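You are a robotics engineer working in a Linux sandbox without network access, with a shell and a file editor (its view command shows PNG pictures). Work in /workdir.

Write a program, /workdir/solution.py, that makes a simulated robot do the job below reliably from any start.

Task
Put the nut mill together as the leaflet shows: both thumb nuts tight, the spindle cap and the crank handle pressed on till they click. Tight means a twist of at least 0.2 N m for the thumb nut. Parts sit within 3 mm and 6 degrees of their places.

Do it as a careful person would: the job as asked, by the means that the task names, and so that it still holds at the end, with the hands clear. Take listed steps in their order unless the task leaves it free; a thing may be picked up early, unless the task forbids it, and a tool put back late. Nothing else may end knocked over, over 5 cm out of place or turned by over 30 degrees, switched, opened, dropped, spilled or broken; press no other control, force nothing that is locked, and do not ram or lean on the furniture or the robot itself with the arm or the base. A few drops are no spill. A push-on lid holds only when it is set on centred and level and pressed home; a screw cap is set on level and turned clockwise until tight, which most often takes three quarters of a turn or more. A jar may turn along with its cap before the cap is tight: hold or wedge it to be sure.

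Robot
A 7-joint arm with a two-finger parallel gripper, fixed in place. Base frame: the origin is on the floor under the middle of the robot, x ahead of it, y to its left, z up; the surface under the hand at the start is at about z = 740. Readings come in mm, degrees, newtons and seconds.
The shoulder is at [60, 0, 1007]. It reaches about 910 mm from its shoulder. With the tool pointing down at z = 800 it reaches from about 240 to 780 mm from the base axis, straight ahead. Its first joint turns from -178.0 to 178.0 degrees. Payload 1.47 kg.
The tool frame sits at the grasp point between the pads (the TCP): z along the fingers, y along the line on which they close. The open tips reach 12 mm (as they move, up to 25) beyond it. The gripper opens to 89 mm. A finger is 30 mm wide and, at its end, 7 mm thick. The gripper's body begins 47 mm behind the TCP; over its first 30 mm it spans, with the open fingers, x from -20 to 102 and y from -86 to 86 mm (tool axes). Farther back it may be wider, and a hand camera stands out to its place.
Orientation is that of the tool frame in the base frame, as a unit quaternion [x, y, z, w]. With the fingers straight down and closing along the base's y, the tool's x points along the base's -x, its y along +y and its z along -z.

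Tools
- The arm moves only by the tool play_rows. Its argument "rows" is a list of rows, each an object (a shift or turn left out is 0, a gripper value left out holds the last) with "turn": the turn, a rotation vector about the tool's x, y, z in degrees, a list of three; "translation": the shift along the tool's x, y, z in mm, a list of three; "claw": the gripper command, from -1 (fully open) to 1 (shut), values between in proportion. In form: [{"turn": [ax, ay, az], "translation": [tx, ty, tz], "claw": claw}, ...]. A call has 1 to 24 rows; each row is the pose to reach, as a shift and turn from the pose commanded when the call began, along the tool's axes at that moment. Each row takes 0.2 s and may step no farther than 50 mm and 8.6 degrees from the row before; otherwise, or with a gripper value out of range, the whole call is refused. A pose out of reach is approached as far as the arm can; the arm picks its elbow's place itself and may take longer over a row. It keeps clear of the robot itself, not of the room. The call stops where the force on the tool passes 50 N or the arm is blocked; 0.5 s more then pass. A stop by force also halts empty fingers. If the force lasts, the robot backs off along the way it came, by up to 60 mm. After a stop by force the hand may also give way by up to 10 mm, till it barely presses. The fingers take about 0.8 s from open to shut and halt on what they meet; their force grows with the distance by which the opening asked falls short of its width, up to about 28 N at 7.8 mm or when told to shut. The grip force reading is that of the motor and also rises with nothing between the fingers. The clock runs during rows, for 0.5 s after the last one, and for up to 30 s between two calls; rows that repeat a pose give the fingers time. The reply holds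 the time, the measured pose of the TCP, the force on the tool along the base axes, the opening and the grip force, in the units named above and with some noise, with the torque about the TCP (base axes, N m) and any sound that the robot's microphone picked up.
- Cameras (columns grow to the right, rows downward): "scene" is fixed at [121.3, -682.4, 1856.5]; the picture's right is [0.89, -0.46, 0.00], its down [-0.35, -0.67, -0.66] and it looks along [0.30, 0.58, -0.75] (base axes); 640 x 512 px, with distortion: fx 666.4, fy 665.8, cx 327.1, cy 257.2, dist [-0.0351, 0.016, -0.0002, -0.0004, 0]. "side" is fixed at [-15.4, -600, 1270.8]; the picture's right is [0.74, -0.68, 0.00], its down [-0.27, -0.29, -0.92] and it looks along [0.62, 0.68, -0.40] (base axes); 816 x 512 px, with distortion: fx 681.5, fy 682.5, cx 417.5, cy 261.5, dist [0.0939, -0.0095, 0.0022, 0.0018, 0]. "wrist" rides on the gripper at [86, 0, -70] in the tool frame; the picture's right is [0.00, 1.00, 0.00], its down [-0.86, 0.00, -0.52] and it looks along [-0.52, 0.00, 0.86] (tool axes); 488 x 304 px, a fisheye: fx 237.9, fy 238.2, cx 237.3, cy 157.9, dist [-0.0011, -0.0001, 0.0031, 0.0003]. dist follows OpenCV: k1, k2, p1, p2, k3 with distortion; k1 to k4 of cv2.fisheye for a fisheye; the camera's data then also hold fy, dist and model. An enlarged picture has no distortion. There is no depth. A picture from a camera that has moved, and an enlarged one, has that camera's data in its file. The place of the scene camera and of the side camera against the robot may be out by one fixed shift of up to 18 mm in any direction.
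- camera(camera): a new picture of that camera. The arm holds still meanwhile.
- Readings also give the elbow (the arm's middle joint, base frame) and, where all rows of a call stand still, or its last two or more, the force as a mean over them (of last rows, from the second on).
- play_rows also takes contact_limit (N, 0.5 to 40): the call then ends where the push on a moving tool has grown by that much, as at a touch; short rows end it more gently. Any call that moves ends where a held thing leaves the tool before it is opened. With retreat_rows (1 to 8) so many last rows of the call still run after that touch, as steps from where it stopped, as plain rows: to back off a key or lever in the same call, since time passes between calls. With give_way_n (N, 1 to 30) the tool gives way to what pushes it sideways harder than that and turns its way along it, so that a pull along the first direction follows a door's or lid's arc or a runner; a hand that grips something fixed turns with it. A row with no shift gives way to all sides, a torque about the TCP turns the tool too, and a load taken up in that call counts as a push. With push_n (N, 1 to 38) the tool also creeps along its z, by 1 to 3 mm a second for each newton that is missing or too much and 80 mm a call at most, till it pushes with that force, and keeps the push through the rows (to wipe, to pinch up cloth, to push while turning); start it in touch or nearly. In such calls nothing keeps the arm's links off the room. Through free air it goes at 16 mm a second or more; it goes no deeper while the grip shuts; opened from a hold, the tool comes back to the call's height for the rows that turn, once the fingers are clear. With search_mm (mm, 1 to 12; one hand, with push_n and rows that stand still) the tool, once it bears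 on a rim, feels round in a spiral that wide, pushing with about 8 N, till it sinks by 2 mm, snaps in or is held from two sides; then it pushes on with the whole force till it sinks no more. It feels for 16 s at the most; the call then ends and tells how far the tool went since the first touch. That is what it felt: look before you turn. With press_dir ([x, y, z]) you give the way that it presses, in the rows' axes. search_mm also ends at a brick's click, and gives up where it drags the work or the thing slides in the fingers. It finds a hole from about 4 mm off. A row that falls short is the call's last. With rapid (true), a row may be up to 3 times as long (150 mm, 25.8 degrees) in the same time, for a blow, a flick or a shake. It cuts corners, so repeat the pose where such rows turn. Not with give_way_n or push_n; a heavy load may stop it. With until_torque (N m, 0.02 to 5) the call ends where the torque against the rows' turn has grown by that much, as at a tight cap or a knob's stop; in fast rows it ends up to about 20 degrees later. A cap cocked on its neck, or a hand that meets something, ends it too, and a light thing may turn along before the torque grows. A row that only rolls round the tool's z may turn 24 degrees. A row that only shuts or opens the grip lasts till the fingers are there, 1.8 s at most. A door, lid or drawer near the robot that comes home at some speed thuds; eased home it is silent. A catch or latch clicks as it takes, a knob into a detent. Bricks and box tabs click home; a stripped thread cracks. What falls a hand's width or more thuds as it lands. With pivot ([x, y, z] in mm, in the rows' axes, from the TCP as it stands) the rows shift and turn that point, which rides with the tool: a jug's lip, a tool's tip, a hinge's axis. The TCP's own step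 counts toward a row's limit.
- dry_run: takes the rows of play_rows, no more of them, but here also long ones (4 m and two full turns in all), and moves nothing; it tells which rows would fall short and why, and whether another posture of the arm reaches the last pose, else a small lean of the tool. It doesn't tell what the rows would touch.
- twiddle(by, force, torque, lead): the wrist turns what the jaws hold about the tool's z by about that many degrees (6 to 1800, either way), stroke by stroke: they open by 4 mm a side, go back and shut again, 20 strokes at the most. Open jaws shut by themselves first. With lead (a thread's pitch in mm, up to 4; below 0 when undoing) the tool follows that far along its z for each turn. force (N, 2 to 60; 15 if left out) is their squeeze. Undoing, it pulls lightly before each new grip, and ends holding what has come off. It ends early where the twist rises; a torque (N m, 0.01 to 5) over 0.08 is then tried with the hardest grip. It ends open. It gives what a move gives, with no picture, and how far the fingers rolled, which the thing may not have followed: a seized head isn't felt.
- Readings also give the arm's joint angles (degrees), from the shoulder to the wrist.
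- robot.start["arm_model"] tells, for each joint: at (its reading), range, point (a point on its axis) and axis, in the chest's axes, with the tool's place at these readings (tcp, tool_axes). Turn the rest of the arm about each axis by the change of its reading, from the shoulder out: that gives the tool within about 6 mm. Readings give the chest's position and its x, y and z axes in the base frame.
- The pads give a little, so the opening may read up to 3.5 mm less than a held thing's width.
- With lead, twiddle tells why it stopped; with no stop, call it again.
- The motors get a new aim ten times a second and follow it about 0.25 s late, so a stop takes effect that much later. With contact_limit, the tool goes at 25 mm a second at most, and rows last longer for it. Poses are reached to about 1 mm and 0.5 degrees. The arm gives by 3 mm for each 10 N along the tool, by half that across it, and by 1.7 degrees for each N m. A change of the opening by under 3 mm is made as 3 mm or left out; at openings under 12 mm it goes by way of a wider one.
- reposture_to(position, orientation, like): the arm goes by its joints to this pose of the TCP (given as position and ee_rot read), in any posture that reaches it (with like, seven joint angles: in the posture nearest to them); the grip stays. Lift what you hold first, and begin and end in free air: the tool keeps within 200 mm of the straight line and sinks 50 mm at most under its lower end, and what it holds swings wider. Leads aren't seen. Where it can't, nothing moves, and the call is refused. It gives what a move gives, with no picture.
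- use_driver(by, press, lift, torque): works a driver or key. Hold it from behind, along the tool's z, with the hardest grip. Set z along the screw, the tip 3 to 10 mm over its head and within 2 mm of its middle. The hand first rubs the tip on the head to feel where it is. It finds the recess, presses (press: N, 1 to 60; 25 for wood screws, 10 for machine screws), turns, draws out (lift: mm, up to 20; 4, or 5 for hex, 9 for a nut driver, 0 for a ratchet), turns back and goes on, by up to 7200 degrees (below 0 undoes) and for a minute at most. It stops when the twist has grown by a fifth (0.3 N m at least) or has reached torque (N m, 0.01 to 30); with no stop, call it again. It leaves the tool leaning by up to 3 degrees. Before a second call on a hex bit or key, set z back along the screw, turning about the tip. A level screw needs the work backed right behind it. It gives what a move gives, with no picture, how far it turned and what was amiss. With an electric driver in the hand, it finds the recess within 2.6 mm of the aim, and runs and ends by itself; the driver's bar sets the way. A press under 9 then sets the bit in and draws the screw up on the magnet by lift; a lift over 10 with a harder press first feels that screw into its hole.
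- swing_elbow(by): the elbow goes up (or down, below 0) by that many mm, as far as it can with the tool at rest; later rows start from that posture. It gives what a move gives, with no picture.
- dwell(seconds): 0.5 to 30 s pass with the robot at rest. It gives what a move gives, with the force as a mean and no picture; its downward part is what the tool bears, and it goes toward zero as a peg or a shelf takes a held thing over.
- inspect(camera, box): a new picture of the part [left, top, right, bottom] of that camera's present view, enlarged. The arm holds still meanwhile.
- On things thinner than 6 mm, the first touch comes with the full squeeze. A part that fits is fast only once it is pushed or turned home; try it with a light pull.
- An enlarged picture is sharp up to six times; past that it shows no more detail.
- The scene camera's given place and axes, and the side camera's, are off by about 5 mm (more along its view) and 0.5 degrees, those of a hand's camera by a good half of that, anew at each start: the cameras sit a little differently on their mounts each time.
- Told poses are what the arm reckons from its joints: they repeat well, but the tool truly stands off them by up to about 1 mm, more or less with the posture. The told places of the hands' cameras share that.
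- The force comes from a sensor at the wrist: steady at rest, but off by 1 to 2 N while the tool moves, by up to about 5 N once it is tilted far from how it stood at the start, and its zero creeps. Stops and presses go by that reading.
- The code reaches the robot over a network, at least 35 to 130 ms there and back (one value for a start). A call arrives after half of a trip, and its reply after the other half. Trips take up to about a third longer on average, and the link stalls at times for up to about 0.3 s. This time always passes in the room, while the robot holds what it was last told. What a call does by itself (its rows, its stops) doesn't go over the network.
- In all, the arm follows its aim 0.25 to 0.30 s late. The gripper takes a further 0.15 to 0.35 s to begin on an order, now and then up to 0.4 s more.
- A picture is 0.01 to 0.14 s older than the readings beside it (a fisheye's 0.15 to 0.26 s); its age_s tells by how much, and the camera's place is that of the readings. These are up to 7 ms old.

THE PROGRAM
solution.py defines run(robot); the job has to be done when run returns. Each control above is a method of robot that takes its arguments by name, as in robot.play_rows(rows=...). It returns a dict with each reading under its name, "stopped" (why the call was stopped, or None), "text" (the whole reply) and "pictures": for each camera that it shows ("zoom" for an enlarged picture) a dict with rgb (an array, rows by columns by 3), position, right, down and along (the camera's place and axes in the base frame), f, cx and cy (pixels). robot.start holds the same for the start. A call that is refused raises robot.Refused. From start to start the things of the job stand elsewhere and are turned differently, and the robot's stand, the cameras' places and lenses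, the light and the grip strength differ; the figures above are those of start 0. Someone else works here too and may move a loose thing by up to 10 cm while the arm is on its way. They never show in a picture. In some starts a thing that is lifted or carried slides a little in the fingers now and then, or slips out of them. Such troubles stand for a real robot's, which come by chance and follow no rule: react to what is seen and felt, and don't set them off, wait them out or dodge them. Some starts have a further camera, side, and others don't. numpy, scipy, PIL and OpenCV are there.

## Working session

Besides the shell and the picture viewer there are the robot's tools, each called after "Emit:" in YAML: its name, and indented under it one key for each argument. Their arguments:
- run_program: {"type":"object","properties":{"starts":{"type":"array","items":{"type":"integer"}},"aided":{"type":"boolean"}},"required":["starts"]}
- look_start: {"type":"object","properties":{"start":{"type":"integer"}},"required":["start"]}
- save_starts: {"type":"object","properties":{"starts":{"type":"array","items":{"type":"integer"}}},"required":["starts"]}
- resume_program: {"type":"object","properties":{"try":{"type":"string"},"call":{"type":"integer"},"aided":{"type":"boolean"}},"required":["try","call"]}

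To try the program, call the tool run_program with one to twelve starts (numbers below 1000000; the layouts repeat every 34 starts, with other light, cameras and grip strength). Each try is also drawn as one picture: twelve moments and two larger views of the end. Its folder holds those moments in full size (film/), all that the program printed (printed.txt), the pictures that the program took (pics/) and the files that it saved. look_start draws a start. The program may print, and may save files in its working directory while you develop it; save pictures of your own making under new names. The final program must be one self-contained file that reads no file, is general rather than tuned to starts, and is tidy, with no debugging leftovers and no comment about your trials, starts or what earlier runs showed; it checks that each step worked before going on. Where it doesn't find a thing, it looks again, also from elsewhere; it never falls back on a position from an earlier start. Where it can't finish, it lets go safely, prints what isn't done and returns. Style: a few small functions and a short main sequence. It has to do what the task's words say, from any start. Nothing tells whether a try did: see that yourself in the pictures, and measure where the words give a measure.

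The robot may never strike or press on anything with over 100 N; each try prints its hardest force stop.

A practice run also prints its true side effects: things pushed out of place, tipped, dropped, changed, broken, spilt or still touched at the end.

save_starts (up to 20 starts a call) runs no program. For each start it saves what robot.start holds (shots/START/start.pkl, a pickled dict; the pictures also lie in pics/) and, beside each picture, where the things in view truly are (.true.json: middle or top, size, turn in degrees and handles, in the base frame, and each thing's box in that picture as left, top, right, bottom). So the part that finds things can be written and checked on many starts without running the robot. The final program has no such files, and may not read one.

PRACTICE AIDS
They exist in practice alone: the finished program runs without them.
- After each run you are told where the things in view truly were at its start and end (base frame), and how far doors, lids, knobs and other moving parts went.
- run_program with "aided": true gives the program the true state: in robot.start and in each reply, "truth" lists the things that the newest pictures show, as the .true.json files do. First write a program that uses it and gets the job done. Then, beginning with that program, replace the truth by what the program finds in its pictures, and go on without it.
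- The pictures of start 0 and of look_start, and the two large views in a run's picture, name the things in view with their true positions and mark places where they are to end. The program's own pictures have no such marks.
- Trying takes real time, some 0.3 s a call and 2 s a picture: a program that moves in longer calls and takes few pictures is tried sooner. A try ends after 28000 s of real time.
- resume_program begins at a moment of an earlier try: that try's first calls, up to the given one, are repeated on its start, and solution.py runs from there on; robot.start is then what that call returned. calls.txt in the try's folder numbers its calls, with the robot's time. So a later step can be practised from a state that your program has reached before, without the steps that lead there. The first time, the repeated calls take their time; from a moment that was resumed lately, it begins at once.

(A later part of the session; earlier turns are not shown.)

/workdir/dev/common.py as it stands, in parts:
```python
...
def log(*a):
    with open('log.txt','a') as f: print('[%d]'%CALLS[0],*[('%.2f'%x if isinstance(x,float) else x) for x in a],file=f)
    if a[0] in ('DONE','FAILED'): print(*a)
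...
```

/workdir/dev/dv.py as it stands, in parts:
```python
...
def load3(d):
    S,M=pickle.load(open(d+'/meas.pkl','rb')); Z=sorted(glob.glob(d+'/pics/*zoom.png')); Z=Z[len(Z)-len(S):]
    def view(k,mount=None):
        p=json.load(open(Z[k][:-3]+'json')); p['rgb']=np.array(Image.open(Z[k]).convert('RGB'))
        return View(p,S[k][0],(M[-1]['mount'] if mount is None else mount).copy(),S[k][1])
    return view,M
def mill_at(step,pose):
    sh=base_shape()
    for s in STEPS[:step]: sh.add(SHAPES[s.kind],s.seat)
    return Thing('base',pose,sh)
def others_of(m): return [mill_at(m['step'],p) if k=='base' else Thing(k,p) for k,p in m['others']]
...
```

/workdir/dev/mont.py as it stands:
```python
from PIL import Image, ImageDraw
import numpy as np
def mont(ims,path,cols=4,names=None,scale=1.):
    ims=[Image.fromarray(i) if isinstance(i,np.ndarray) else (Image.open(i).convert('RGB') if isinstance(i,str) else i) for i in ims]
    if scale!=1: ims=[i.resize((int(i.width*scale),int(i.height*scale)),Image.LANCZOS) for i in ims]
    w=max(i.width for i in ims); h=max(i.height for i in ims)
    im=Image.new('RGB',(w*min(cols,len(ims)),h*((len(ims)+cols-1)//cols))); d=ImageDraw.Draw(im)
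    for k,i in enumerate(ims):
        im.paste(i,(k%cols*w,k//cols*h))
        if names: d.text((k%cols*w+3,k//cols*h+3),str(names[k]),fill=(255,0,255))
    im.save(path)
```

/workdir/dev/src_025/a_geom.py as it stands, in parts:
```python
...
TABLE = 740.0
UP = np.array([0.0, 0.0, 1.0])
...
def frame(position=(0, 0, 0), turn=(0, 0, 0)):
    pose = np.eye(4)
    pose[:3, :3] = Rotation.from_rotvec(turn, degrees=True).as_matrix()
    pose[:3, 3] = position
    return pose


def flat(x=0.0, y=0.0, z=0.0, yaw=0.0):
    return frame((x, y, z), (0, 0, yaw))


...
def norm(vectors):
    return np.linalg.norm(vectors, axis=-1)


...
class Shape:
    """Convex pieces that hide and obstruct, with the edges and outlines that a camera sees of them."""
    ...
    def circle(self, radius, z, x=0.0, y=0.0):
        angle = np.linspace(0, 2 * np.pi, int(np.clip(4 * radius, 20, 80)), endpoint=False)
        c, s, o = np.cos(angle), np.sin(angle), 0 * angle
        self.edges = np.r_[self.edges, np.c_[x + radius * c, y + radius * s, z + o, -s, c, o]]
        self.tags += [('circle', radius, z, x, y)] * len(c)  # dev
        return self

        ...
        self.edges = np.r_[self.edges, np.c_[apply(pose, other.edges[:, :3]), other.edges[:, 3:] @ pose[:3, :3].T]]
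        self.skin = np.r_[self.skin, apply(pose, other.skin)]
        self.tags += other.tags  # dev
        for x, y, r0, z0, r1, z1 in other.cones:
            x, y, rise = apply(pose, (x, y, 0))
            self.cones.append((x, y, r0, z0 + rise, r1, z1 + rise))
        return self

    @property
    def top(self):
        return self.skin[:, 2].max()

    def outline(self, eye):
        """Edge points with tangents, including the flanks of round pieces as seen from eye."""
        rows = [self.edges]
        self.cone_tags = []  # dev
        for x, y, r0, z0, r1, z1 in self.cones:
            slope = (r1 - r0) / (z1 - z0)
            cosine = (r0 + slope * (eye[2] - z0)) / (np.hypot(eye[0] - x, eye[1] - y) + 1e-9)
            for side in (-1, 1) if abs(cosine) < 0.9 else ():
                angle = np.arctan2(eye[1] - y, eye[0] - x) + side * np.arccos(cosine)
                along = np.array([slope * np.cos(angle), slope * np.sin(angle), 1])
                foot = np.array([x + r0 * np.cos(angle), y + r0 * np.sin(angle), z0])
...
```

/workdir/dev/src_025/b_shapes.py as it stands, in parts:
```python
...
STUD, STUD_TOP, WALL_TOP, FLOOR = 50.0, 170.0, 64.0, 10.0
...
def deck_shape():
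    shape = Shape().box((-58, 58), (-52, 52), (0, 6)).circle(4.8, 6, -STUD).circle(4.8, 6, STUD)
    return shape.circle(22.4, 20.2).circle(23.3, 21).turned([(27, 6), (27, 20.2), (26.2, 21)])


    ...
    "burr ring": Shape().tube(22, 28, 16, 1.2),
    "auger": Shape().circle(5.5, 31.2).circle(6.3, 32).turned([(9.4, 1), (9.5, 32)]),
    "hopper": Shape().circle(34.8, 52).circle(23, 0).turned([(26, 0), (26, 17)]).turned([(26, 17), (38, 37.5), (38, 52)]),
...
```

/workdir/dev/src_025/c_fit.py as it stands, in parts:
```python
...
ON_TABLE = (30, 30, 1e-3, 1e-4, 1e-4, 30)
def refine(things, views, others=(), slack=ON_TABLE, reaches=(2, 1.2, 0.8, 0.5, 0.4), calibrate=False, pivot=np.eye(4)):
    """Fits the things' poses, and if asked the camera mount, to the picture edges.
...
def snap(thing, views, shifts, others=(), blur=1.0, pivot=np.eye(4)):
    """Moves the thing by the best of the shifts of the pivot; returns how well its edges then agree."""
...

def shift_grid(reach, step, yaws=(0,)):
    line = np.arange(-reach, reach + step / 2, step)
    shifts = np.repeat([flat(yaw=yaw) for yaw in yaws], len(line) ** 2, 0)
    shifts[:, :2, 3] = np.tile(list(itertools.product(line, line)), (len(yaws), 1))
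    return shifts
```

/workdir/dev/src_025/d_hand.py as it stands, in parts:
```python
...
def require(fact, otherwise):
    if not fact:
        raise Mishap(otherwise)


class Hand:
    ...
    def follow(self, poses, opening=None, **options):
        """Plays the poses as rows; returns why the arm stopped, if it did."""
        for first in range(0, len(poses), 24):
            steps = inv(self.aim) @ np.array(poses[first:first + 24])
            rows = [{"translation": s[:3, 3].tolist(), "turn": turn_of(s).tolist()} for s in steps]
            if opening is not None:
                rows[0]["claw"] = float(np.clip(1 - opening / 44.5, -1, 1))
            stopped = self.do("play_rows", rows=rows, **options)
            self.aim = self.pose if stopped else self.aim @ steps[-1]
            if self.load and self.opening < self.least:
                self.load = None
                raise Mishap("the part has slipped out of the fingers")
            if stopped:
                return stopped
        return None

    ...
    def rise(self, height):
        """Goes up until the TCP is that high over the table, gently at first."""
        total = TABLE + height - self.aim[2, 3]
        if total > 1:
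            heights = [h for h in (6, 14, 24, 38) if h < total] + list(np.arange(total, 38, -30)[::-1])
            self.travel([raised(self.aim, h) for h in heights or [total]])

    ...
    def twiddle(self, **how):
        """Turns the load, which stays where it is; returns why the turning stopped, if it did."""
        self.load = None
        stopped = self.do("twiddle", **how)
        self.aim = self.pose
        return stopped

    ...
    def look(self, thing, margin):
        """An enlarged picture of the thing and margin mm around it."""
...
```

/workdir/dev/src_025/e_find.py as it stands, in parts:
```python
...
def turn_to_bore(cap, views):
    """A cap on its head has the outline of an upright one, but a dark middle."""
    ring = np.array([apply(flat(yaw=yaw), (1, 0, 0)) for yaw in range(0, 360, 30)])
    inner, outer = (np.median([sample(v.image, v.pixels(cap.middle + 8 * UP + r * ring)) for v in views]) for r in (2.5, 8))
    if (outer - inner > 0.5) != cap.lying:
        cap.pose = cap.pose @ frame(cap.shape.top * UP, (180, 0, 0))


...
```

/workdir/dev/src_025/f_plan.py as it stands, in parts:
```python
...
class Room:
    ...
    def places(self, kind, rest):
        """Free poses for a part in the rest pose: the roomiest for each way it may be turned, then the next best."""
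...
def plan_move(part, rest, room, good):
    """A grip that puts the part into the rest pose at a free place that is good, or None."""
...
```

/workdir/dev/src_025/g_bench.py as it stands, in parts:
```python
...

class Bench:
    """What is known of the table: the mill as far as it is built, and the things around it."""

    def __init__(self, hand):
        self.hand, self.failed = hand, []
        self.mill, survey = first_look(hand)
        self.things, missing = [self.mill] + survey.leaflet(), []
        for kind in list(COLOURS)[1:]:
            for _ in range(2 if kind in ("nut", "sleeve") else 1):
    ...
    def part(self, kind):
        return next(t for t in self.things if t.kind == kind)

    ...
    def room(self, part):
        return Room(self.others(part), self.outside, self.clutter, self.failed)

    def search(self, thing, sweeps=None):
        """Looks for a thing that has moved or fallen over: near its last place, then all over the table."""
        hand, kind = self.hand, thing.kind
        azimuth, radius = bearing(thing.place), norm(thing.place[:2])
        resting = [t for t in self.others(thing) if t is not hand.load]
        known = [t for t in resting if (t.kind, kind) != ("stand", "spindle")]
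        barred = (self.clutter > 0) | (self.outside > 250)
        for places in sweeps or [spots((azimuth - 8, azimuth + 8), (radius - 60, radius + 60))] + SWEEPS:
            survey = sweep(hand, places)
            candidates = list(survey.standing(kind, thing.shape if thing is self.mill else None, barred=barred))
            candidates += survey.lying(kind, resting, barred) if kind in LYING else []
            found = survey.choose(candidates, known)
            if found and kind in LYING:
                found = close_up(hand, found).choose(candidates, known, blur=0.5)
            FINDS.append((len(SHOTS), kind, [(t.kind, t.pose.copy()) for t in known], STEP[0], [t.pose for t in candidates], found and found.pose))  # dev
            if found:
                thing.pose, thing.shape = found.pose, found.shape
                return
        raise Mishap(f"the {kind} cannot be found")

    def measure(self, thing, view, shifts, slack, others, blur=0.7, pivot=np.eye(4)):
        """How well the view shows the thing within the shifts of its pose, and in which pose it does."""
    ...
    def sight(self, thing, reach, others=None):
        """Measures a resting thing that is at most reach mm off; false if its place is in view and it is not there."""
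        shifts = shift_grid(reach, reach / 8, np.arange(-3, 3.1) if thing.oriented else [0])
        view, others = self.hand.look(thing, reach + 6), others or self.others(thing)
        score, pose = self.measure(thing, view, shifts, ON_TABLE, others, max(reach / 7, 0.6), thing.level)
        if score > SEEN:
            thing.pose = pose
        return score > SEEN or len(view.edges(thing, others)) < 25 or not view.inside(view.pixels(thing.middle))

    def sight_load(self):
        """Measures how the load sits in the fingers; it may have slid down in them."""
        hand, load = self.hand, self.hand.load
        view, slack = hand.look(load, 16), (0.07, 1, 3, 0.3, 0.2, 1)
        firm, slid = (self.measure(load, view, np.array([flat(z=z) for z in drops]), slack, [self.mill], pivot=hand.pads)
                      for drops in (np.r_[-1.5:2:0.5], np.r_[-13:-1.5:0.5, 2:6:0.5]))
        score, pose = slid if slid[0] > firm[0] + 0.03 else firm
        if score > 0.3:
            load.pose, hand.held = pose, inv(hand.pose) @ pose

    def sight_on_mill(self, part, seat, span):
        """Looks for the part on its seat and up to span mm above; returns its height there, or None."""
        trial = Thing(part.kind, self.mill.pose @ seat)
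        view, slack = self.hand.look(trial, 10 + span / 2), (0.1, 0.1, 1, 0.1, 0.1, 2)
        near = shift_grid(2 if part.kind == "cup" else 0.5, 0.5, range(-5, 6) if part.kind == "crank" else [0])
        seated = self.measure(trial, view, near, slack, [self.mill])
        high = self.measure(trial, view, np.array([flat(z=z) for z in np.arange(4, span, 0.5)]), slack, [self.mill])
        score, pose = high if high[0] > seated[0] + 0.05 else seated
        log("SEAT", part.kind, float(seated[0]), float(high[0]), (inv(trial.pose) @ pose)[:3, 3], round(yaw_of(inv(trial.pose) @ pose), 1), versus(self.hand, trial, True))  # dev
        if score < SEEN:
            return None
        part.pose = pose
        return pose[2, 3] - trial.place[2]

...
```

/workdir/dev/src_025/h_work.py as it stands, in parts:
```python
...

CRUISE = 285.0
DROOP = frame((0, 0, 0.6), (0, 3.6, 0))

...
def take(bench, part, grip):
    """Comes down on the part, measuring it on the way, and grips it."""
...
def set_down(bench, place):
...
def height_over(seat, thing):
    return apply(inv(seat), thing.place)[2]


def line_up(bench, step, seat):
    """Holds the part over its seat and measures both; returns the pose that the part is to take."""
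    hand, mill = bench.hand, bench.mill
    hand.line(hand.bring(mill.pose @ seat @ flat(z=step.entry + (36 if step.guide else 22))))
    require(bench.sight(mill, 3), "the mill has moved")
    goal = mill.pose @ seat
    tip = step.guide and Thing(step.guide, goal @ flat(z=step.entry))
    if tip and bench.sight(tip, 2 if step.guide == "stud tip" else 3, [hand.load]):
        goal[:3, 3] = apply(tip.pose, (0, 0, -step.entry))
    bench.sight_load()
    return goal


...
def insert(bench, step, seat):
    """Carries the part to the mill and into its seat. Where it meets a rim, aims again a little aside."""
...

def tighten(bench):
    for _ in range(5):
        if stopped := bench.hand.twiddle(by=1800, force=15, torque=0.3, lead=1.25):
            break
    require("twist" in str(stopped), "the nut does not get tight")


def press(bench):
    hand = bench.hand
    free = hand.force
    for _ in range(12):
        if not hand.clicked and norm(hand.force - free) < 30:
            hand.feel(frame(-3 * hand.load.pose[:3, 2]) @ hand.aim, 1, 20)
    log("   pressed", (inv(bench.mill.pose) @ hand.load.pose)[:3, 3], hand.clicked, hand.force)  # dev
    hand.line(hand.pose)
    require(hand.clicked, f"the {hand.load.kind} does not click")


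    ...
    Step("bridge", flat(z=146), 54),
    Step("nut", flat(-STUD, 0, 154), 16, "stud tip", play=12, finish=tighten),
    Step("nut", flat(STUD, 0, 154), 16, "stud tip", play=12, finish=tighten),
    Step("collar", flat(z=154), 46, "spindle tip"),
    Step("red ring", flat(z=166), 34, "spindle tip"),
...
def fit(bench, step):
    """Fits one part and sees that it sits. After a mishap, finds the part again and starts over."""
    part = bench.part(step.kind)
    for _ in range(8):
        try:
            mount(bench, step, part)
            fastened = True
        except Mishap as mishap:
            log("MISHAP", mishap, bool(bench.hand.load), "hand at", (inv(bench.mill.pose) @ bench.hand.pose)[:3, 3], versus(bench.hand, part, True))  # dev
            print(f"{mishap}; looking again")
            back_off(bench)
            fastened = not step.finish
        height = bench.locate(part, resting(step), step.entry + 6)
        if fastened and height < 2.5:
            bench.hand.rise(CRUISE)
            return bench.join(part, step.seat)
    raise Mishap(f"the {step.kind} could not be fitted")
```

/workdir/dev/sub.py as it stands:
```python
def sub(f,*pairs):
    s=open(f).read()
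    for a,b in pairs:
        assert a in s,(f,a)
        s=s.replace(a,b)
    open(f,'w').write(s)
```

```bash
cd /workdir && awk '/=== step 8/,0' runs/025_start50/log.txt | cut -c1-210 | head -150
```

```text
[294] === step 8 t 455.40
[294] drag bridge 19.17 [ -5.32 637.21 770.68  95.14  38.  ] [ -9.49 673.68 770.68  99.3   38.  ]
[296]    see bridge 0.78 0.95 d [-0.55 -0.9  -0.43] turn [ 0.    0.   -0.19] err [-0.2 -2.3 -0. ] t0
[298]    see bridge 0.81 0.94 d [0.73 0.3  0.58] turn [0.   0.   0.23] err [ 0.1 -1.3 -0. ] t0
[301]       feel False left [0.19 0.33 0.62] f [ 0.18  0.17 -0.04] 39.10
[302]    see bridge 0.77 0.88 d [0.22 0.03 0.17] turn [ 0.    0.   -0.05] err [ 0.1 -1.1 -0. ] t0
[303]    grasped 27.90 [ 0.28  0.17 -0.02]
[305]       feel False left [-0.17  0.17  0.6 ] f [ 0.21  0.03 -0.24] 27.90
[307] plan bridge 12.06 [ -4.65 666.7  771.64 -85.55  14.8 ] [ -0.61 528.73 915.84 -88.11  15.  ]
[310]    see bridge 0.81 0.92 d [ 0.59 -0.5   0.16] turn [ 0.   -0.    0.08] err [ 1.1 -1.9  1.8] t0
[312]    see bridge 0.78 0.85 d [-0.5   0.48 -0.13] turn [ 0.   -0.    0.13] err [ 0.7 -1.4  1.8] t0
[315]       feel False left [0.08 0.16 1.36] f [0.12 0.23 0.38] 38.40
[316]    see bridge 0.73 0.83 d [ 0.26 -0.12  0.07] turn [ 0.   -0.    0.03] err [ 0.8 -1.6  1.8] t0
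[317]    grasped 27.90 [0.15 0.28 0.43]
[320]    see bridge 0.67 0.94 d [-0.29  0.08  1.29] turn [-0.    0.1  -0.08] err [ 0.4 -1.3  0.5] t1
[320]    see bridge 0.67 0.94 d [-0.29  0.08  1.3 ] turn [-0.    0.09 -0.08] err [ 0.4 -1.3  0.5] t1
[321]    see base 0.45 0.57 d [6.53 1.08 1.72] turn [-0.   -0.    0.01] err [ 0.7 -8.7  0. ] t0
[323]    see base 0.47 0.61 d [ 0.29 -0.99  0.07] turn [-0.    0.    0.13] err [ 1.7 -9.   0. ] t0
[324]    see bridge 0.71 0.97 d [0.01 0.02 0.06] turn [-0.01  0.04  0.  ] err [-0.  -1.2 -0.3] t0
[324]    see bridge 0.71 0.96 d [0.   0.02 0.08] turn [-0.    0.03  0.  ] err [-0.  -1.2 -0.3] t0
[327]       feel True left [ 0.48 -0.47  5.62] f [0.02 0.23 0.46] 27.90
[329]       feel True left [ 0.58 -0.07  5.72] f [-0.06  0.02  0.47] 27.90
[329]    lowered to 53.72
[331]       feel False left [-0.5  -0.1  -0.38] f [ 0.14  0.15 -1.64] 27.90
[333]    see base 0.51 0.60 d [0.52 0.25 0.14] turn [0.   0.   0.02] err [ 1.5 -9.5  0. ] t0
[334]    see bridge 0.72 0.96 d [ 0.04  0.   -0.08] turn [-0.01 -0.01  0.01] err [-0.1 -1.3  0.1] t1
[334]    see bridge 0.72 0.96 d [ 0.03  0.   -0.08] turn [-0.01 -0.01  0.01] err [-0.1 -1.3  0.1] t1
[337]       feel True left [ 0.21 -0.24  5.91] f [0.02 0.08 0.43] 27.90
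[339]       feel True left [-0.29 -0.34  5.91] f [0.   0.05 0.47] 27.90
[339]    lowered to 53.91
[341]       feel False left [-0.2  -0.2   0.01] f [ 0.03  0.4  -1.62] 27.90
[343]    see base 0.51 0.60 d [-0.36  0.16 -0.1 ] turn [-0.   -0.   -1.01] err [ 1.3 -9.2  0. ] t0
[344]    see bridge 0.71 0.96 d [ 0.01 -0.   -0.01] turn [-0.   -0.01  0.01] err [-0.1 -1.6  0.3] t0
[344]    see bridge 0.71 0.96 d [ 0.01 -0.    0.  ] turn [-0.   -0.02  0.  ] err [-0.1 -1.6  0.3] t0
[347]       feel True left [0.45 0.05 5.79] f [-0.05  0.26  0.31] 27.90
[349]       feel True left [ 0.35 -0.25  5.79] f [0.04 0.39 0.3 ] 27.90
[349]    lowered to 53.79
[351]       feel False left [0.2  0.4  0.19] f [-0.05  0.29 -1.65] 27.90
[353]    see base 0.40 0.51 d [-1.69 -0.22 -0.45] turn [-0.    0.    0.05] err [ 1.5 -7.4  0. ] t0
[354]    see bridge 0.70 0.96 d [ 0.02  0.01 -0.06] turn [ 0.01  0.01 -0.03] err [ 0.9 -1.8  0.1] t0
[354]    see bridge 0.71 0.97 d [ 0.01  0.01 -0.02] turn [ 0.   -0.01 -0.04] err [ 0.9 -1.8  0. ] t0
[357]       feel True left [-0.17  0.07  6.21] f [0.   0.23 0.33] 27.90
[359]       feel True left [0.23 0.27 6.21] f [-0.03  0.15  0.46] 27.90
[359]    lowered to 54.21
[361]       feel False left [-0.4  -0.4  -0.09] f [ 0.33  0.24 -1.54] 27.90
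[363]    see base 0.43 0.55 d [ 2.02 -0.29  0.54] turn [0.   0.   0.88] err [ 1.9 -9.5  0. ] t0
[364]    see bridge 0.71 0.97 d [ 0.02  0.   -0.04] turn [-0.    0.03 -0.01] err [ 0.1 -1.5 -0.2] t1
[364]    see bridge 0.71 0.97 d [ 0.01  0.   -0.03] turn [-0.    0.02 -0.01] err [ 0.1 -1.5 -0.2] t1
[367]       feel True left [0.03 0.43 5.83] f [0.17 0.12 0.38] 27.90
[369]       feel True left [0.23 0.23 5.83] f [0.1  0.27 0.31] 27.90
[369]    lowered to 53.83
[371]       feel False left [-0.5  -0.4  -0.17] f [ 0.24  0.25 -1.76] 27.90
[373]    see base 0.50 0.65 d [-0.28 -0.07 -0.07] turn [-0.    0.    0.01] err [ 1.9 -9.2  0. ] t0
[374]    see bridge 0.71 0.96 d [ 0.    0.01 -0.  ] turn [-0.   -0.01 -0.02] err [ 0.3 -1.6  0.1] t1
[374]    see bridge 0.71 0.96 d [ 0.    0.   -0.01] turn [ 0.   -0.01 -0.01] err [ 0.3 -1.6  0.1] t1
[377]       feel True left [ 0.16 -0.49  5.83] f [0.1  0.32 0.18] 27.90
[379]       feel True left [-0.44 -0.79  5.93] f [0.39 0.23 0.3 ] 27.90
[379]    lowered to 53.93
[381]       feel False left [-0.4  -0.5  -0.27] f [ 0.29  0.06 -1.72] 27.90
[382] MISHAP the bridge does not go in True hand at [ -0.28   0.79 242.  ] TRUE [  8.    1.9 210. ] tilt 0 yaw 0.0
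[385]    see bridge 0.79 0.97 d [-0.07  0.09  0.18] turn [ 0.01 -0.14 -0.11] err [ 0.4 -1.7  0.2] t0
[385]    see bridge 0.79 0.97 d [-0.07  0.09  0.19] turn [ 0.01 -0.14 -0.12] err [ 0.4 -1.7  0.2] t0
[387]    see bridge 0.81 0.97 d [ 0.04 -0.08 -0.11] turn [0.   0.05 0.11] err [ 0.5 -2.   1.1] t0
[387]    see bridge 0.81 0.96 d [ 0.04 -0.08 -0.1 ] turn [0.   0.04 0.11] err [ 0.5 -2.   1. ] t0
[389]       feel False left [-0.06 -1.46  0.85] f [ 0.44  0.17 -1.6 ] 27.90
[391]       feel False left [ 0.14 -1.26  0.25] f [ 0.47 -0.02 -1.73] 27.90
[407] find bridge | 0.79 0.00 [665. -56.] up | 0.46 0.00 [ 665. -105.] up | 0.45 0.00 [665.  -6.] up
[407] plan bridge 10.52 [ -4.81 667.35 768.66 -85.19   8.  ] [ -1.42 529.08 914.66 -87.2    8.  ]
[409]    see bridge 0.83 0.94 d [0.43 0.23 0.06] turn [-0.   -0.   -0.26] err [ 0.8 -2.4  0. ] t0
[411]    see bridge 0.83 0.96 d [-0.84 -0.1  -0.12] turn [-0.   -0.    0.12] err [ 0.9 -1.6  0. ] t0
[414]       feel False left [ 0.23 -0.89  0.34] f [ 0.38  0.11 -0.02] 39.40
[415]    see bridge 0.75 0.91 d [ 0.23 -0.05  0.03] turn [-0.   -0.   -0.12] err [ 0.9 -1.8  0. ] t0
[416]    grasped 27.90 [0.38 0.09 0.01]
[419]    see bridge 0.71 0.94 d [ 0.06  0.06 -0.13] turn [-0.01 -0.03 -0.02] err [ 0.8 -1.4 -0.7] t0
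[419]    see bridge 0.71 0.94 d [ 0.05  0.07 -0.11] turn [-0.01 -0.04 -0.01] err [ 0.8 -1.4 -0.7] t0
[420]    see base 0.59 0.79 d [-8.02  0.68 -1.15] turn [-0.    0.   -0.06] err [ 1.1 -1.1  0. ] t0
[422]    see base 0.56 0.74 d [-0.31 -0.16 -0.04] turn [-0.    0.   -0.02] err [ 1.2 -0.8  0. ] t0
[423]    see bridge 0.70 0.95 d [0.06 0.05 0.04] turn [-0.01 -0.01  0.04] err [-0.  -1.  -0.1] t0
[423]    see bridge 0.70 0.95 d [0.06 0.05 0.05] turn [-0.02 -0.02  0.04] err [-0.  -1.  -0.1] t0
[426]       feel False left [ 0.05 -0.34  0.41] f [ 0.4  -0.04 -1.71] 27.90
[428]       feel False left [-0.55 -0.44  0.21] f [ 0.6   0.09 -1.68] 27.90
[430]       feel False left [-0.75 -0.34  1.11] f [ 0.47 -0.26  1.83] 27.90
[430]    lowered to -0.39
[433]    see bridge 0.74 0.96 d [0.58 0.47 0.47] turn [-0.    0.03 -0.18] err [ 0.8 -1.5 -0.4] t0
[433]    see bridge 0.64 0.75 d [ 0.43  0.19 -2.32] turn [ 0.02  0.01 -0.16] err [ 1.  -0.9  2.4] t0
[434] SEAT bridge 0.74 0.64 [ 0.64 -0.47 -0.39] -0.20 TRUE [  0.   0. 146.] tilt 0 yaw 0.0
[435] === step 9 t 660.30
[435] plan nut 5.15 [ -2.12 697.17 767.35 -57.88  -0.  ] [  4.9  529.03 921.35  86.4   -0.  ]
[437]    see nut 0.82 0.85 d [ 0.37 -0.23  0.  ] turn [ 0. -0. -0.] err [ 1.1 -1.9 -0. ] t0
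[439]    see nut 0.84 0.97 d [-0.69  0.45 -0.  ] turn [0. 0. 0.] err [ 0.3 -1.6 -0. ] t0
[442]       feel False left [-0.34 -0.83  0.75] f [ 0.48  0.08 -0.11] 38.80
[443]    see nut 0.81 0.98 d [-0.59  0.02 -0.  ] turn [0. 0. 0.] err [ 0.  -1.1  0. ] t0
[444]    grasped 25.80 [ 0.3   0.07 -0.08]
[445]       > ['stopped in row 7: the held thing left the tool; the commanded pose is now the measured one'] [0.1 0.  0.2] 0.00
[446] MISHAP the part has slipped out of the fingers False hand at [ 25.08 167.05 145.8 ] TRUE [ 58.3 131.    0. ] tilt 180 yaw -10.0
[461] find nut | 0.89 0.00 [660. -62.] up | 0.28 0.00 [660. -68.] -83 | 0.28 0.00 [660. -68.] -83 | 0.27 0.00 [660. -68.] -87
[465] find nut | 0.77 0.00 [660. -62.] up | 0.16 0.00 [662. -57.] 64 | 0.15 0.00 [662. -70.] -80 | 0.15 0.00 [662. -70.] -80
[465] plan nut 4.81 [ -5.37 662.91 767.35   5.37   0.  ] [  4.9  529.03 921.35  86.4   -0.  ]
[467]    see nut 0.84 0.92 d [0.13 0.91 0.  ] turn [-0.  0.  0.] err [ 1.1 -2.9  0. ] t180
[469]    see nut 0.84 0.96 d [-0.63 -0.9  -0.  ] turn [-0.  0. -0.] err [ 0.5 -2.   0. ] t180
[472]       feel False left [ 0.4  -0.09 -0.05] f [ 0.3   0.12 -0.3 ] 38.80
[473]    see nut 0.80 0.96 d [-0.04 -0.31 -0.  ] turn [-0.  0. -0.] err [ 0.5 -1.7  0. ] t180
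[474]    grasped 26.50 [ 0.24  0.17 -0.16]
[477]    see nut 0.64 0.98 d [ 0.01  0.2  -0.18] turn [-0.   0.2 -0. ] err [ 0.7 -1.  -0.4] t180
[477]    see nut 0.64 0.98 d [ 0.01  0.2  -0.18] turn [-0.   0.2 -0. ] err [ 0.7 -1.  -0.4] t180
[478]    see base 0.59 0.78 d [-0.99 -0.01  0.  ] turn [-0.   -0.   -0.13] err [ 1.2 -1.8  0. ] t0
[480]    see base 0.58 0.82 d [-0.07 -0.17 -0.  ] turn [-0.   -0.   -0.15] err [ 1.1 -1.9  0. ] t0
[481]    see stud tip 0.67 0.95 d [ 0.6 -0.8 -0. ] turn [-0.  0.  0.] 
[482]    see nut 0.66 0.99 d [ 0.   -0.   -0.05] turn [-0.    0.17 -0.  ] err [ 0.4 -1.  -0.7] t180
[482]    see nut 0.66 0.99 d [ 0.   -0.   -0.05] turn [-0.    0.17  0.  ] err [ 0.4 -1.  -0.7] t180
[485]       feel True left [ 0.44 -0.16  4.33] f [-0.18  0.32 -0.78] 26.50
[487]       feel False left [0.34 0.14 0.53] f [ 0.04  0.17 -0.5 ] 26.50
[489]       feel False left [0.24 0.04 0.43] f [ 0.17  0.04 -0.73] 26.50
[491]       feel False left [0.34 0.04 1.23] f [-0.08 -0.01  0.46] 26.50
[491]    lowered to -0.27
[492]       > ['fingers rolled: 1140.0', 'strokes: 7'] [ 0.38 -0.13 -0.01] 40.10
[493]       > ['fingers rolled: 900.0', 'strokes: 6'] [ 0.09 -0.19  0.01] 39.10
[494]       > ['fingers rolled: 900.0', 'strokes: 6'] [ 0.21 -0.53  0.23] 39.10
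[495]       > ['fingers rolled: 900.0', 'strokes: 6'] [ 0.12 -0.43  0.47] 39.10
[496]       > ['fingers rolled: 900.0', 'strokes: 6'] [ 0.03 -0.28  0.95] 39.10
[497] MISHAP the nut does not get tight False hand at [-50.69  -0.66 186.7 ] TRUE [-50.   -0.1 154. ] tilt 180 yaw 9.0
[500]    see nut 0.81 0.96 d [ 0.25  0.84 -0.45] turn [ 0.04 -0.02  0.  ] err [ 0.5 -1.3  0.4] t180
[500]    see nut 0.71 0.58 d [ 0.02  0.14 -1.4 ] turn [ 0.02 -0.02 -0.  ] err [ 1.1 -1.8  1.4] t180
[501] SEAT nut 0.81 0.71 [-0.64 -0.62  0.44] -0.00 TRUE [-50.   -0.1 154. ] tilt 180 yaw 9.0
[501] plan nut 8.69 [  4.86 528.42 921.8   86.16  -0.02] [  4.78 529.01 921.35  86.23  -0.  ]
[504]    see nut 0.78 0.92 d [ 0.3   0.41 -0.  ] turn [-0.   -0.   -0.99] err [ 0.9 -0.9  0.4] t180
[506]    see nut 0.74 0.96 d [-0.02 -0.11  0.  ] turn [-0.   -0.   -0.64] err [ 0.8 -1.   0.4] t180
[509]       feel False left [0.58 0.16 0.1 ] f [ 0.34 -0.52  0.49] 39.10
[510]    see nut 0.74 0.97 d [ 0.01 -0.22  0.  ] turn [-0.   -0.   -2.85] err [ 0.6 -1.   0.4] t180
[511]    grasped 26.90 [-0.79 -0.44  0.68]
[512]       > ['fingers rolled: 1140.0', 'strokes: 7'] [0.3  0.08 0.64] 40.80
[513]       > ['fingers rolled: 890.0', 'strokes: 6'] [ 0.27 -0.18  1.4 ] 40.80
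[514]       > ['fingers rolled: 900.0', 'strokes: 6'] [0.12 0.12 1.  ] 40.80
[515]       > ['fingers rolled: 900.0', 'strokes: 6'] [-0.29  0.1   1.62] 40.80
[516]       > ['fingers rolled: 900.0', 'strokes: 6'] [-0.02 -0.18  1.39] 40.50
[517] MISHAP the nut does not get tight False hand at [-50.61  -2.06 182.3 ] TRUE [-50.   -1.1 154. ] tilt 180 yaw -48.0
[520]    see nut 0.73 0.59 d [0.11 0.84 0.19] turn [ 0.02 -0.02 -0.  ] err [ 1.6 -1.3 -0.2] t180
[520]    see nut 0.34 0.35 d [ 0.05  0.08 -3.64] turn [ 0.01 -0.    0.  ] err [ 2.1 -1.8  3.6] t180
[521] SEAT nut 0.73 0.34 [-0.61 -0.58 -0.18] -0.00 TRUE [-50.   -1.1 154. ] tilt 180 yaw -48.0
[521] plan nut 8.66 [  4.86 528.47 921.17  86.16  -0.02] [  4.78 529.01 921.35  86.23  -0.  ]
[524]    see nut 0.78 0.92 d [ 0.56 -0.05  0.  ] turn [-0.   -0.   -0.67] err [ 1.5 -0.7 -0.2] t180
[526]    see nut 0.73 0.96 d [ 0.03 -0.33 -0.  ] turn [-0.  -0.  -0.7] err [ 1.2 -0.7 -0.2] t180
[529]       feel False left [0.12 0.28 0.73] f [0.1  0.04 0.75] 38.40
[530]    see nut 0.73 0.98 d [0.33 0.13 0.  ] turn [-0.  -0.  -1.5] err [ 1.3 -0.4 -0.2] t180
[531]    grasped 26.90 [0.1  0.06 0.87]
[532]       > ['fingers rolled: 1140.0', 'strokes: 7'] [ 0.02 -0.23  0.62] 40.80
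[533]       > ['fingers rolled: 890.0', 'strokes: 6'] [0.12 0.09 0.51] 40.50
[534]       > ['fingers rolled: 900.0', 'strokes: 6'] [ 0.2  -0.14  0.8 ] 40.10
[535]       > ['fingers rolled: 900.0', 'strokes: 6'] [-0.14  0.18  0.54] 39.10
[536]       > ['fingers rolled: 900.0', 'strokes: 6'] [0.41 0.66 0.88] 39.10
```

View /workdir/runs/025_start50/o321_base.png

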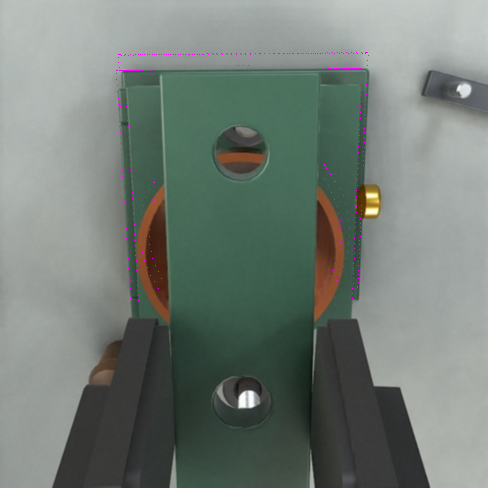

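```bash
cd /workdir && cat dev/dv.py; ls dev; grep -h "see base" runs/025_start*/log.txt | awk '{print $4}' | sort -n | awk '{a[NR]=$1} END {print NR, a[1],a[2],a[3],a[5],a[10],a[20],a[int(NR/2)],a[NR]}'
```

```text
import sys,pickle,glob,json; sys.path.insert(0,'/workdir/dev')
from mont import *
import numpy as np
np.set_printoptions(precision=2, suppress=True, linewidth=200)
for f in sorted(glob.glob('/workdir/src/[a-y]_*.py')): exec(compile(open(f).read(),f,'exec'))
NAMES={'nut mill base':'base','meal cup':'cup','mill deck':'deck','burr ring':'burr ring','burr spindle':'spindle','feed auger':'auger','copper hopper':'hopper','spacer sleeve':'sleeve','mill bridge':'bridge','blue thrust collar':'collar','red setting ring':'red ring','mill crank':'crank','thumb nut':'nut','spindle cap':'cap','handle':'handle'}
def from_truth(t):
    k=NAMES[t['name']]; off={'cup':(0,11,0),'crank':(-32.75,0,0)}.get(k,(0,0,0))
    return Thing(k,flat(t['centre'][0],t['centre'][1],t['foot_top_z'][0],t['yaw'])@frame(off))
def read_pose(r):
    T=np.eye(4); T[:3,:3]=Rotation.from_quat(r['ee_rot']).as_matrix(); T[:3,3]=r['position']; return T
def overlay(view,things,others=(),up=2):
    im=np.clip(np.exp(view.image)-20,0,255).astype(np.uint8); im=cv2.resize(im,None,fx=up,fy=up,interpolation=cv2.INTER_CUBIC)
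    for t in things:
        rows=view.edges(t,others)
        if len(rows):
            for u,v in (view.pixels(apply(t.pose,rows[:,:3]))+0.5)*up-0.5: cv2.circle(im,(int(round(u)),int(round(v))),1,(255,0,255),-1)
    return im
def residuals(things,views,others=(),reach=0.6,show=True):
    import collections
    D=collections.defaultdict(list)
    for v in views:
        for t in things:
            rows=v.edges(t,others); tags=v.tags
            if len(rows)<4: continue
            px,n=v.normals(t.pose,rows); g,w=v.gaps(px,n,max(reach*v.scale(t.place),1.5))
            def sl(d): return ((v.pixels(apply(t.pose,rows[:,:3]+0.1*d))-px)*n).sum(1)*10
            out=np.zeros((len(rows),3))
            for i,(r,tag) in enumerate(zip(rows,tags)):
                if tag[0]=='circle': out[i,:2]=r[:2]-tag[3:5]
                elif tag[0]=='cone': out[i,:2]=r[:2]-tag[1:3]
                elif abs(r[5])>.5: out[i,0]=np.sign(r[0])
                else:
                    out[i,:2]=np.abs([r[4],r[3]])*np.sign(r[:2])
            out/=norm(out)[:,None]+1e-9
            a,b=sl(out),sl(np.array([0,0,1.]))
            for i,tag in enumerate(tags): D[(t.kind,tag)].append((a[i],b[i],g[i],w[i],v.scale(t.place)))
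    for k,l in D.items():
        a,b,g,w,s=np.array(l).T; A=np.c_[a,b]/s[:,None]; g=g/s; x=np.zeros(2)
        for it in range(8):
            W=w/(1+((g-A@x)/(0.5 if it<2 else 0.15))**2); x=np.linalg.solve(A.T@(A*W[:,None])+np.diag([.02,.05]),A.T@(g*W))
        if len(l)>=10: print(k,'n',len(l),'w %.2f'%w.mean(),'dr %.2f dz %.2f'%tuple(x),'mad %.2f'%np.median(abs(g-A@x)))
def truth(n):
    seen={}
    for f in glob.glob(f'/workdir/shots/{n%34}/pics/*.true.json'):
        for t in json.load(open(f))['things']: seen[(t['name'],tuple(t['centre']))]=t
    return [from_truth(t) for t in seen.values()]
def load(d,ids=None):
    import re
    n=int(re.search(r'start(\d+)',d).group(1))
    s=pickle.load(open(f'/workdir/shots/{n}/start.pkl','rb'))
    told=inv(read_pose(s))@camera_pose(s['pictures']['wrist']); mount=told.copy(); V=[]
    for k,f in enumerate(sorted(glob.glob(d+'/pics/*zoom.png'))):
        if ids is not None and k not in ids: V.append(None); continue
        p=json.load(open(f[:-3]+'json')); p['rgb']=np.array(Image.open(f).convert('RGB'))
        V.append(View(p,camera_pose(p)@inv(told),mount,89))
    return n,told,mount,V
def calib(b,V,T=()):
    for v in V: pass
    snap(b,V,shift_grid(6,1,(-2,0,2)),T,blur=2)
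    return refine([b],V,T,calibrate=True,reaches=(6,5,4,3,2,2,1.2,1.2,.8,.5,.5))

def load2(d):
    told,S=pickle.load(open(d+'/shots.pkl','rb')); mount=told.copy(); V=[]
    for f,(pose,op) in zip(sorted(glob.glob(d+'/pics/*zoom.png')),S):
        p=json.load(open(f[:-3]+'json')); p['rgb']=np.array(Image.open(f).convert('RGB'))
        V.append(View(p,pose,mount,op))
    return told,mount,V
def load3(d):
    S,M=pickle.load(open(d+'/meas.pkl','rb')); Z=sorted(glob.glob(d+'/pics/*zoom.png')); Z=Z[len(Z)-len(S):]
    def view(k,mount=None):
        p=json.load(open(Z[k][:-3]+'json')); p['rgb']=np.array(Image.open(Z[k]).convert('RGB'))
        return View(p,S[k][0],(M[-1]['mount'] if mount is None else mount).copy(),S[k][1])
    return view,M
def mill_at(step,pose):
    sh=base_shape()
    for s in STEPS[:step]: sh.add(SHAPES[s.kind],s.seat)
    return Thing('base',pose,sh)
def others_of(m): return [mill_at(m['step'],p) if k=='base' else Thing(k,p) for k,p in m['others']]
def log(*a): pass
def state(f):
    _,k,d,ts,pts,rest=pickle.load(open(f,'rb')); T=[]
    for kind,p,sd in ts:
        t=Thing(kind,p)
        if sd: t.shape=Shape(); t.shape.__dict__.update(sd)
        T.append(t)
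    return T,(rest if pts is None else ConvexHull(pts)),d
def scene(d,k):
    _,k,hd,ts,pts,rest=pickle.load(open(f'{d}/state{k:02d}.pkl','rb')); T=[mill_at(k,p) if sd else Thing(kind,p) for kind,p,sd in ts]
    return T,rest['outside'],rest['clutter']
def draw(T,extra=(),clutter=None,s=0.9):
    im=np.full((int(1100*s),int(800*s),3),255,np.uint8); px=lambda p:np.c_[(p[:,0]-180)*s,(550-p[:,1])*s].astype(np.int32)
    if clutter is not None:
        for u,v in px(CELLS[clutter>0]): 
            if 0<=v<len(im) and 0<=u<im.shape[1]: im[v,u]=(255,150,150)
    for t in T:
        cv2.polylines(im,[cv2.convexHull(px(t.skin))],True,(0,0,0)); cv2.putText(im,t.kind,tuple(map(int,px(t.middle[None])[0])),0,.35,(0,0,200))
    for t in extra: cv2.polylines(im,[cv2.convexHull(px(t.skin))],True,(255,0,0))
    return im
build.sh
common.py
dv.py
lay_data.py
layout0.pkl
layout1.pkl
layout11.pkl
layout12.pkl
layout14.pkl
layout2.pkl
layout4.pkl
layout6.pkl
layout8.pkl
layout9.pkl
lib0.py
lint.sh
m_dry.py
m_exp1.py
m_exp2.py
m_full.py
m_grip.py
m_lay.py
m_survey.py
m_tip.py
meas0.py
meas1.py
meas2.py
meas3.py
meas4.py
meas5.py
mont.py
old_find.txt
release.sh
src_015
src_017
src_023
src_025
sub.py
t_cal.py
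t_chain.py
t_crops.py
t_find.py
t_hand.py
t_lie.py
t_plan.py
t_slide.py
t_stat.py
t_up.py
t_x.py
t_y.py
372 0.40 0.43 0.45 0.47 0.51 0.52 0.64 0.76
```

```bash
cd /workdir && for f in runs/02[0-5]_start*/log.txt runs/01[5-9]_start*/log.txt; do awk -v f=$f '/=== step/{s=$4} /lowered to/ && (s==9||s==10){printf "%s ", $4}' $f; done | tr ' ' '\n' | sort -n | tr '\n' ' '; echo
cat > dev/t_x.py <<'E'
from dv import *
import glob
# near versus far hypothesis for every sighting of the base
for d in sorted(glob.glob('/workdir/runs/025_start*')):
    view,M=load3(d)
    for m in M:
        if m['kind']!='base': continue
        moved=norm((m['after']-m['before'])[:3,3])
        if moved<2.2 and m['score']>0.5: continue
        v=view(m['shot'],m['mount']); oth=others_of(m)
        out=[]
        for reach in (2,8):
            t=mill_at(m['step'],m['before'].copy()); piv=t.level
            s0=snap(t,[v],shift_grid(reach,reach/8,np.arange(-3,3.1) if reach>2 else (-1,0,1)),oth,max(reach/7,.6),piv)
            refine([t],[v],oth,ON_TABLE,(2,1.5,1,.7,.5,.4,.4),pivot=piv)
            s=snap(t,[v],np.eye(4)[None],oth,0.7)
            out+=[round(float(s0),2),round(float(s),2),(t.place-m['before'][:3,3]).round(1)]
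        print(d[-7:],m['call'],m['step'],round(m['score'],2),round(moved,1),out)
E
python3 dev/t_x.py
```

```text
-0.27 -0.05 7.07 7.15 7.15 7.25 7.30 7.30 7.32 7.32 7.34 7.38 7.38 7.38 7.39 7.42 7.44 7.44 7.44 7.45 7.45 7.46 7.47 7.49 7.49 7.50 7.51 7.51 7.52 7.53 7.54 7.56 7.56 7.60 7.60 7.60 7.61 7.61 7.61 7.61 7.61 7.62 7.62 7.63 7.64 7.64 7.64 7.65 7.65 7.66 7.67 7.67 7.67 7.67 7.68 7.69 7.69 7.69 7.71 7.72 7.75 7.77 7.79 7.79 7.84 7.85 7.86 7.88 7.88 7.90 7.92 7.93 8.06 8.08 
start39 104 1 0.63 2.8 [0.62, 0.63, array([ 1.2, -2.5,  0. ]), 0.64, 0.63, array([ 1.1, -2.5, -0. ])]
start39 248 6 0.58 2.7 [0.59, 0.58, array([-1. , -2.5,  0. ]), 0.62, 0.58, array([-1. , -2.5,  0. ])]
start39 355 7 0.58 2.4 [0.62, 0.58, array([1.6, 1.8, 0. ]), 0.64, 0.58, array([1.7, 1.8, 0. ])]
start39 482 11 0.68 2.8 [0.67, 0.68, array([ 2. ,  1.9, -0. ]), 0.69, 0.68, array([ 1.9,  2. , -0. ])]
start47 106 1 0.58 2.4 [0.6, 0.6, array([0.7, 0.2, 0. ]), 0.66, 0.6, array([0.7, 0.2, 0. ])]
start47 269 6 0.5 0.4 [0.52, 0.5, array([ 0.5, -0.1,  0. ]), 0.56, 0.5, array([ 0.4, -0.1,  0. ])]
start47 359 9 0.45 0.7 [0.46, 0.5, array([ 0.8, -0.2, -0. ]), 0.49, 0.47, array([ 0.8, -0.1,  0. ])]
start50 321 8 0.45 6.8 [0.53, 0.53, array([-2.1,  1.2,  0. ]), 0.55, 0.45, array([-1. , -6.8, -0. ])]
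start50 323 8 0.47 1.0 [0.51, 0.47, array([ 1. , -0.3, -0. ]), 0.58, 0.54, array([ 0.8,  8.1, -0. ])]
start50 353 8 0.4 1.8 [0.42, 0.44, array([ 0.4, -0.4, -0. ]), 0.52, 0.42, array([3.2, 4.2, 0. ])]
start50 363 8 0.43 2.1 [0.52, 0.43, array([ 0.3, -2.1, -0. ]), 0.6, 0.56, array([ 0.3,  6.1, -0. ])]
start50 373 8 0.5 0.3 [0.52, 0.5, array([0.1, 0.3, 0. ]), 0.58, 0.56, array([-0.1,  8.8, -0. ])]
start50 420 8 0.59 8.1 [0.38, 0.36, array([-1., -2., -0.]), 0.58, 0.59, array([-0.9,  8.1, -0. ])]
start73 104 1 0.66 2.3 [0.7, 0.69, array([-1. , -0.5,  0. ]), 0.68, 0.66, array([-2.3, -0.5, -0. ])]
start73 276 6 0.67 2.8 [0.61, 0.67, array([-2.7, -0.3, -0. ]), 0.64, 0.67, array([-2.8, -0.2, -0. ])]
start73 436 11 0.65 3.5 [0.53, 0.65, array([ 2.7, -1.1, -0. ]), 0.68, 0.65, array([ 3.3, -1. , -0. ])]
```

```bash
cd /workdir && cat dev/sub.py && cat > dev/t_edit.py <<'E'
import sys; sys.path.insert(0,'/workdir/dev')
from sub import sub
sub('src/b_shapes.py' if 0 else 'src/a_geom.py', ) if 0 else None
E
grep -n "def tube" -A3 src/*.py
```

```text
def sub(f,*pairs):
    s=open(f).read()
    for a,b in pairs:
        assert a in s,(f,a)
        s=s.replace(a,b)
    open(f,'w').write(s)
src/a_geom.py:134:    def tube(self, radius, height, bore, chamfer=0.8):
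src/a_geom.py-135-        self.circle(bore, height - chamfer).circle(bore + chamfer, height)
src/a_geom.py-136-        return self.turned([(radius, 0.5), (radius, height - chamfer), (radius - chamfer, height)])
src/a_geom.py-137-
```

```bash
cd /workdir && cat > dev/t_edit.py <<'E'
import sys; sys.path.insert(0,'/workdir/dev')
from sub import sub
sub('src/a_geom.py',
("""        self.circle(bore, height - chamfer).circle(bore + chamfer, height)
""","""        self.circle(bore + chamfer, 0.5).circle(bore + chamfer, height)
"""))
sub('src/b_shapes.py',
("shape.circle(22.4, 20.2).circle(23.3, 21)","shape.circle(23.3, 21)"),
("Shape().circle(5.5, 31.2).circle(6.3, 32)","Shape().circle(6.3, 32)"))
sub('src/c_fit.py',
('''    @property
    def level(self):''','''    @property
    def upended(self):
        """The pose in which its two ends have changed places."""
        return self.pose @ frame(self.shape.top * UP, (180, 0, 0))

    @property
    def level(self):'''))
sub('src/e_find.py',
("cap.pose = cap.pose @ frame(cap.shape.top * UP, (180, 0, 0))","cap.pose = cap.upended"))
sub('src/d_hand.py',
("if self.load and self.opening < self.least:","""if self.load and (self.opening < self.least or "left the tool" in str(stopped)):"""))
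sub('src/g_bench.py',
("""                thing.pose, thing.shape = found.pose, found.shape
""","""                mistaken = kind == "nut" and found.pose[:3, 2] @ thing.pose[:3, 2] < -0.5  # its two ends look alike
                thing.pose, thing.shape = found.upended if mistaken else found.pose, found.shape
"""),
("""        shifts = shift_grid(reach, reach / 8, np.arange(-3, 3.1) if thing.oriented else [0])
        view, others = self.hand.look(thing, reach + 6), others or self.others(thing)
        score, pose = self.measure(thing, view, shifts, ON_TABLE, others, max(reach / 7, 0.6), thing.level)
""","""        view, others = self.hand.look(thing, reach + 6), others or self.others(thing)
        yaws = np.arange(-3, 3.1) if thing.oriented else [0]
        score, pose = likeliest(self.measure(thing, view, shift_grid(r, r / 8, yaws), ON_TABLE, others, max(r / 7, 0.6), thing.level)
                                for r in ((3, reach) if reach > 4 else (reach,)))
"""),
("""        firm, slid = (self.measure(load, view, np.array([flat(z=z) for z in drops]), slack, [self.mill], pivot=hand.pads)
                      for drops in (np.r_[-1.5:2:0.5], np.r_[-13:-1.5:0.5, 2:6:0.5]))
        score, pose = slid if slid[0] > firm[0] + 0.03 else firm
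""","""        score, pose = likeliest(self.measure(load, view, lifts(heights), slack, [self.mill], pivot=hand.pads)
                                for heights in (np.r_[-1.5:2:0.5], np.r_[-13:-1.5:0.5, 2:6:0.5]))
"""),
("""        seated = self.measure(trial, view, near, slack, [self.mill])
        high = self.measure(trial, view, np.array([flat(z=z) for z in np.arange(4, span, 0.5)]), slack, [self.mill])
        score, pose = high if high[0] > seated[0] + 0.05 else seated
        log("SEAT", part.kind, float(seated[0]), float(high[0]), (inv""","""        score, pose = likeliest((self.measure(trial, view, shifts, slack, [self.mill]) for shifts in (near, lifts(np.r_[4:span:0.5]))), 0.05)
        log("SEAT", part.kind, float(score), (inv"""),
("""class Bench:""",'''def likeliest(sightings, lead=0.03):
    """The first of the (score, pose) pairs, unless another one leads by that much."""
    first, *rest = sightings
    return max([first] + [other for other in rest if other[0] > first[0] + lead], key=lambda sighting: sighting[0])


class Bench:'''))
sub('src/c_fit.py',
("""def shift_grid(""","""def lifts(heights):
    return np.array([flat(z=z) for z in heights])


def shift_grid("""))
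sub('src/h_work.py',
("""    require(bench.sight(mill, 3), "the mill has moved")""","""    require(bench.sight(mill, 8), "the mill has moved")"""),
("""def tighten(bench):
    for _ in range(5):
        if stopped := bench.hand.twiddle(by=1800, force=15, torque=0.3, lead=1.25):
            break
""",'''def tighten(bench):
    """Screws the nut tight. One that lies on the bridge and still spins freely is upside down, and comes off again."""
    hand, nut = bench.hand, bench.hand.load
    gap = height_over(bench.mill.pose, nut) - BRIDGE_TOP
    for _ in range(2 if gap < 3 else 5):
        if stopped := hand.twiddle(by=1800, force=15, torque=0.3, lead=1.25):
            break
    if gap < 3 and not stopped and (grip := plan_move(nut, flat(z=TABLE), bench.room(nut), bool)):
        hand.rise(CRUISE)
        take(bench, nut, grip)
        set_down(bench, grip.goal)
        nut.pose = nut.upended
'''),
("CRUISE = 285.0\n","CRUISE, BRIDGE_TOP = 285.0, 154.0\n"),
("flat(-STUD, 0, 154)","flat(-STUD, 0, BRIDGE_TOP)"),("flat(STUD, 0, 154)","flat(STUD, 0, BRIDGE_TOP)"),("flat(z=154)","flat(z=BRIDGE_TOP)"),
("    for _ in range(8):\n        try:","    for _ in range(12):\n        try:"))
E
python3 dev/t_edit.py && cat runs/025_start71/log.txt | grep -n "MISHAP\|=== step\|lowered" | cut -c1-170 | sed -n 1,40p; cat dev/build.sh
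```

```text
21:[60] === step 0 t 75.50
37:[83]    lowered to 0.30
42:[91] === step 1 t 153.90
58:[114]    lowered to -0.32
62:[119] === step 2 t 200.40
66:[124] MISHAP the burr ring has moved False hand at [273.06  72.87  77.9 ] TRUE [278. -28.   0.] tilt 0 yaw -56.0
84:[166]    lowered to -0.24
88:[171] === step 3 t 284.90
104:[194]    lowered to -0.02
108:[199] === step 4 t 324.30
125:[223]    lowered to 11.30
129:[228] === step 5 t 369.50
146:[252]    lowered to -0.02
150:[257] === step 6 t 412.80
167:[281]    lowered to 0.05
171:[286] === step 7 t 455.60
187:[309]    lowered to 11.02
191:[314] === step 8 t 501.30
199:[325] MISHAP the part has slipped out of the fingers False hand at [ 150.74 -157.41   86.3 ] TRUE [ 148. -157.    0.] tilt 0 yaw -3.0
216:[364]    lowered to -0.20
220:[369] === step 9 t 580.60
228:[380] MISHAP the part has slipped out of the fingers False hand at [-57.15  98.24 164.8 ] TRUE [-54.  98.   0.] tilt 90 yaw 82.0
238:[410] MISHAP the part has slipped out of the fingers False hand at [-71.33 101.03 184.7 ] TRUE [-38. 153.   0.] tilt 180 yaw 50.0
257:[453]    lowered to -0.05
263:[459] MISHAP the nut does not get tight False hand at [-49.94  -0.18 184.9 ] TRUE [-50.   0. 154.] tilt 180 yaw 30.0
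278:[479] MISHAP the nut does not get tight False hand at [-50.04  -0.48 182.  ] TRUE [-50.  -1. 154.] tilt 180 yaw -8.0
293:[499] MISHAP the nut does not get tight False hand at [-50.13   1.32 187.  ] TRUE [-50.   0. 154.] tilt 180 yaw -43.0
308:[519] MISHAP the nut does not get tight False hand at [-50.44   0.12 185.3 ] TRUE [-51.   0. 154.] tilt 180 yaw -78.0
323:[539] MISHAP the nut does not get tight False hand at [-49.94  -0.68 187.6 ] TRUE [-50.   0. 154.] tilt 180 yaw -116.0
338:[559] MISHAP the nut does not get tight False hand at [-50.54   0.12 184.2 ] TRUE [-51.   0. 154.] tilt 180 yaw -152.0
#!/bin/bash
# build.sh main.py -> solution.py
cd /workdir; cat src/[a-y]_*.py "$@" > solution.py
```

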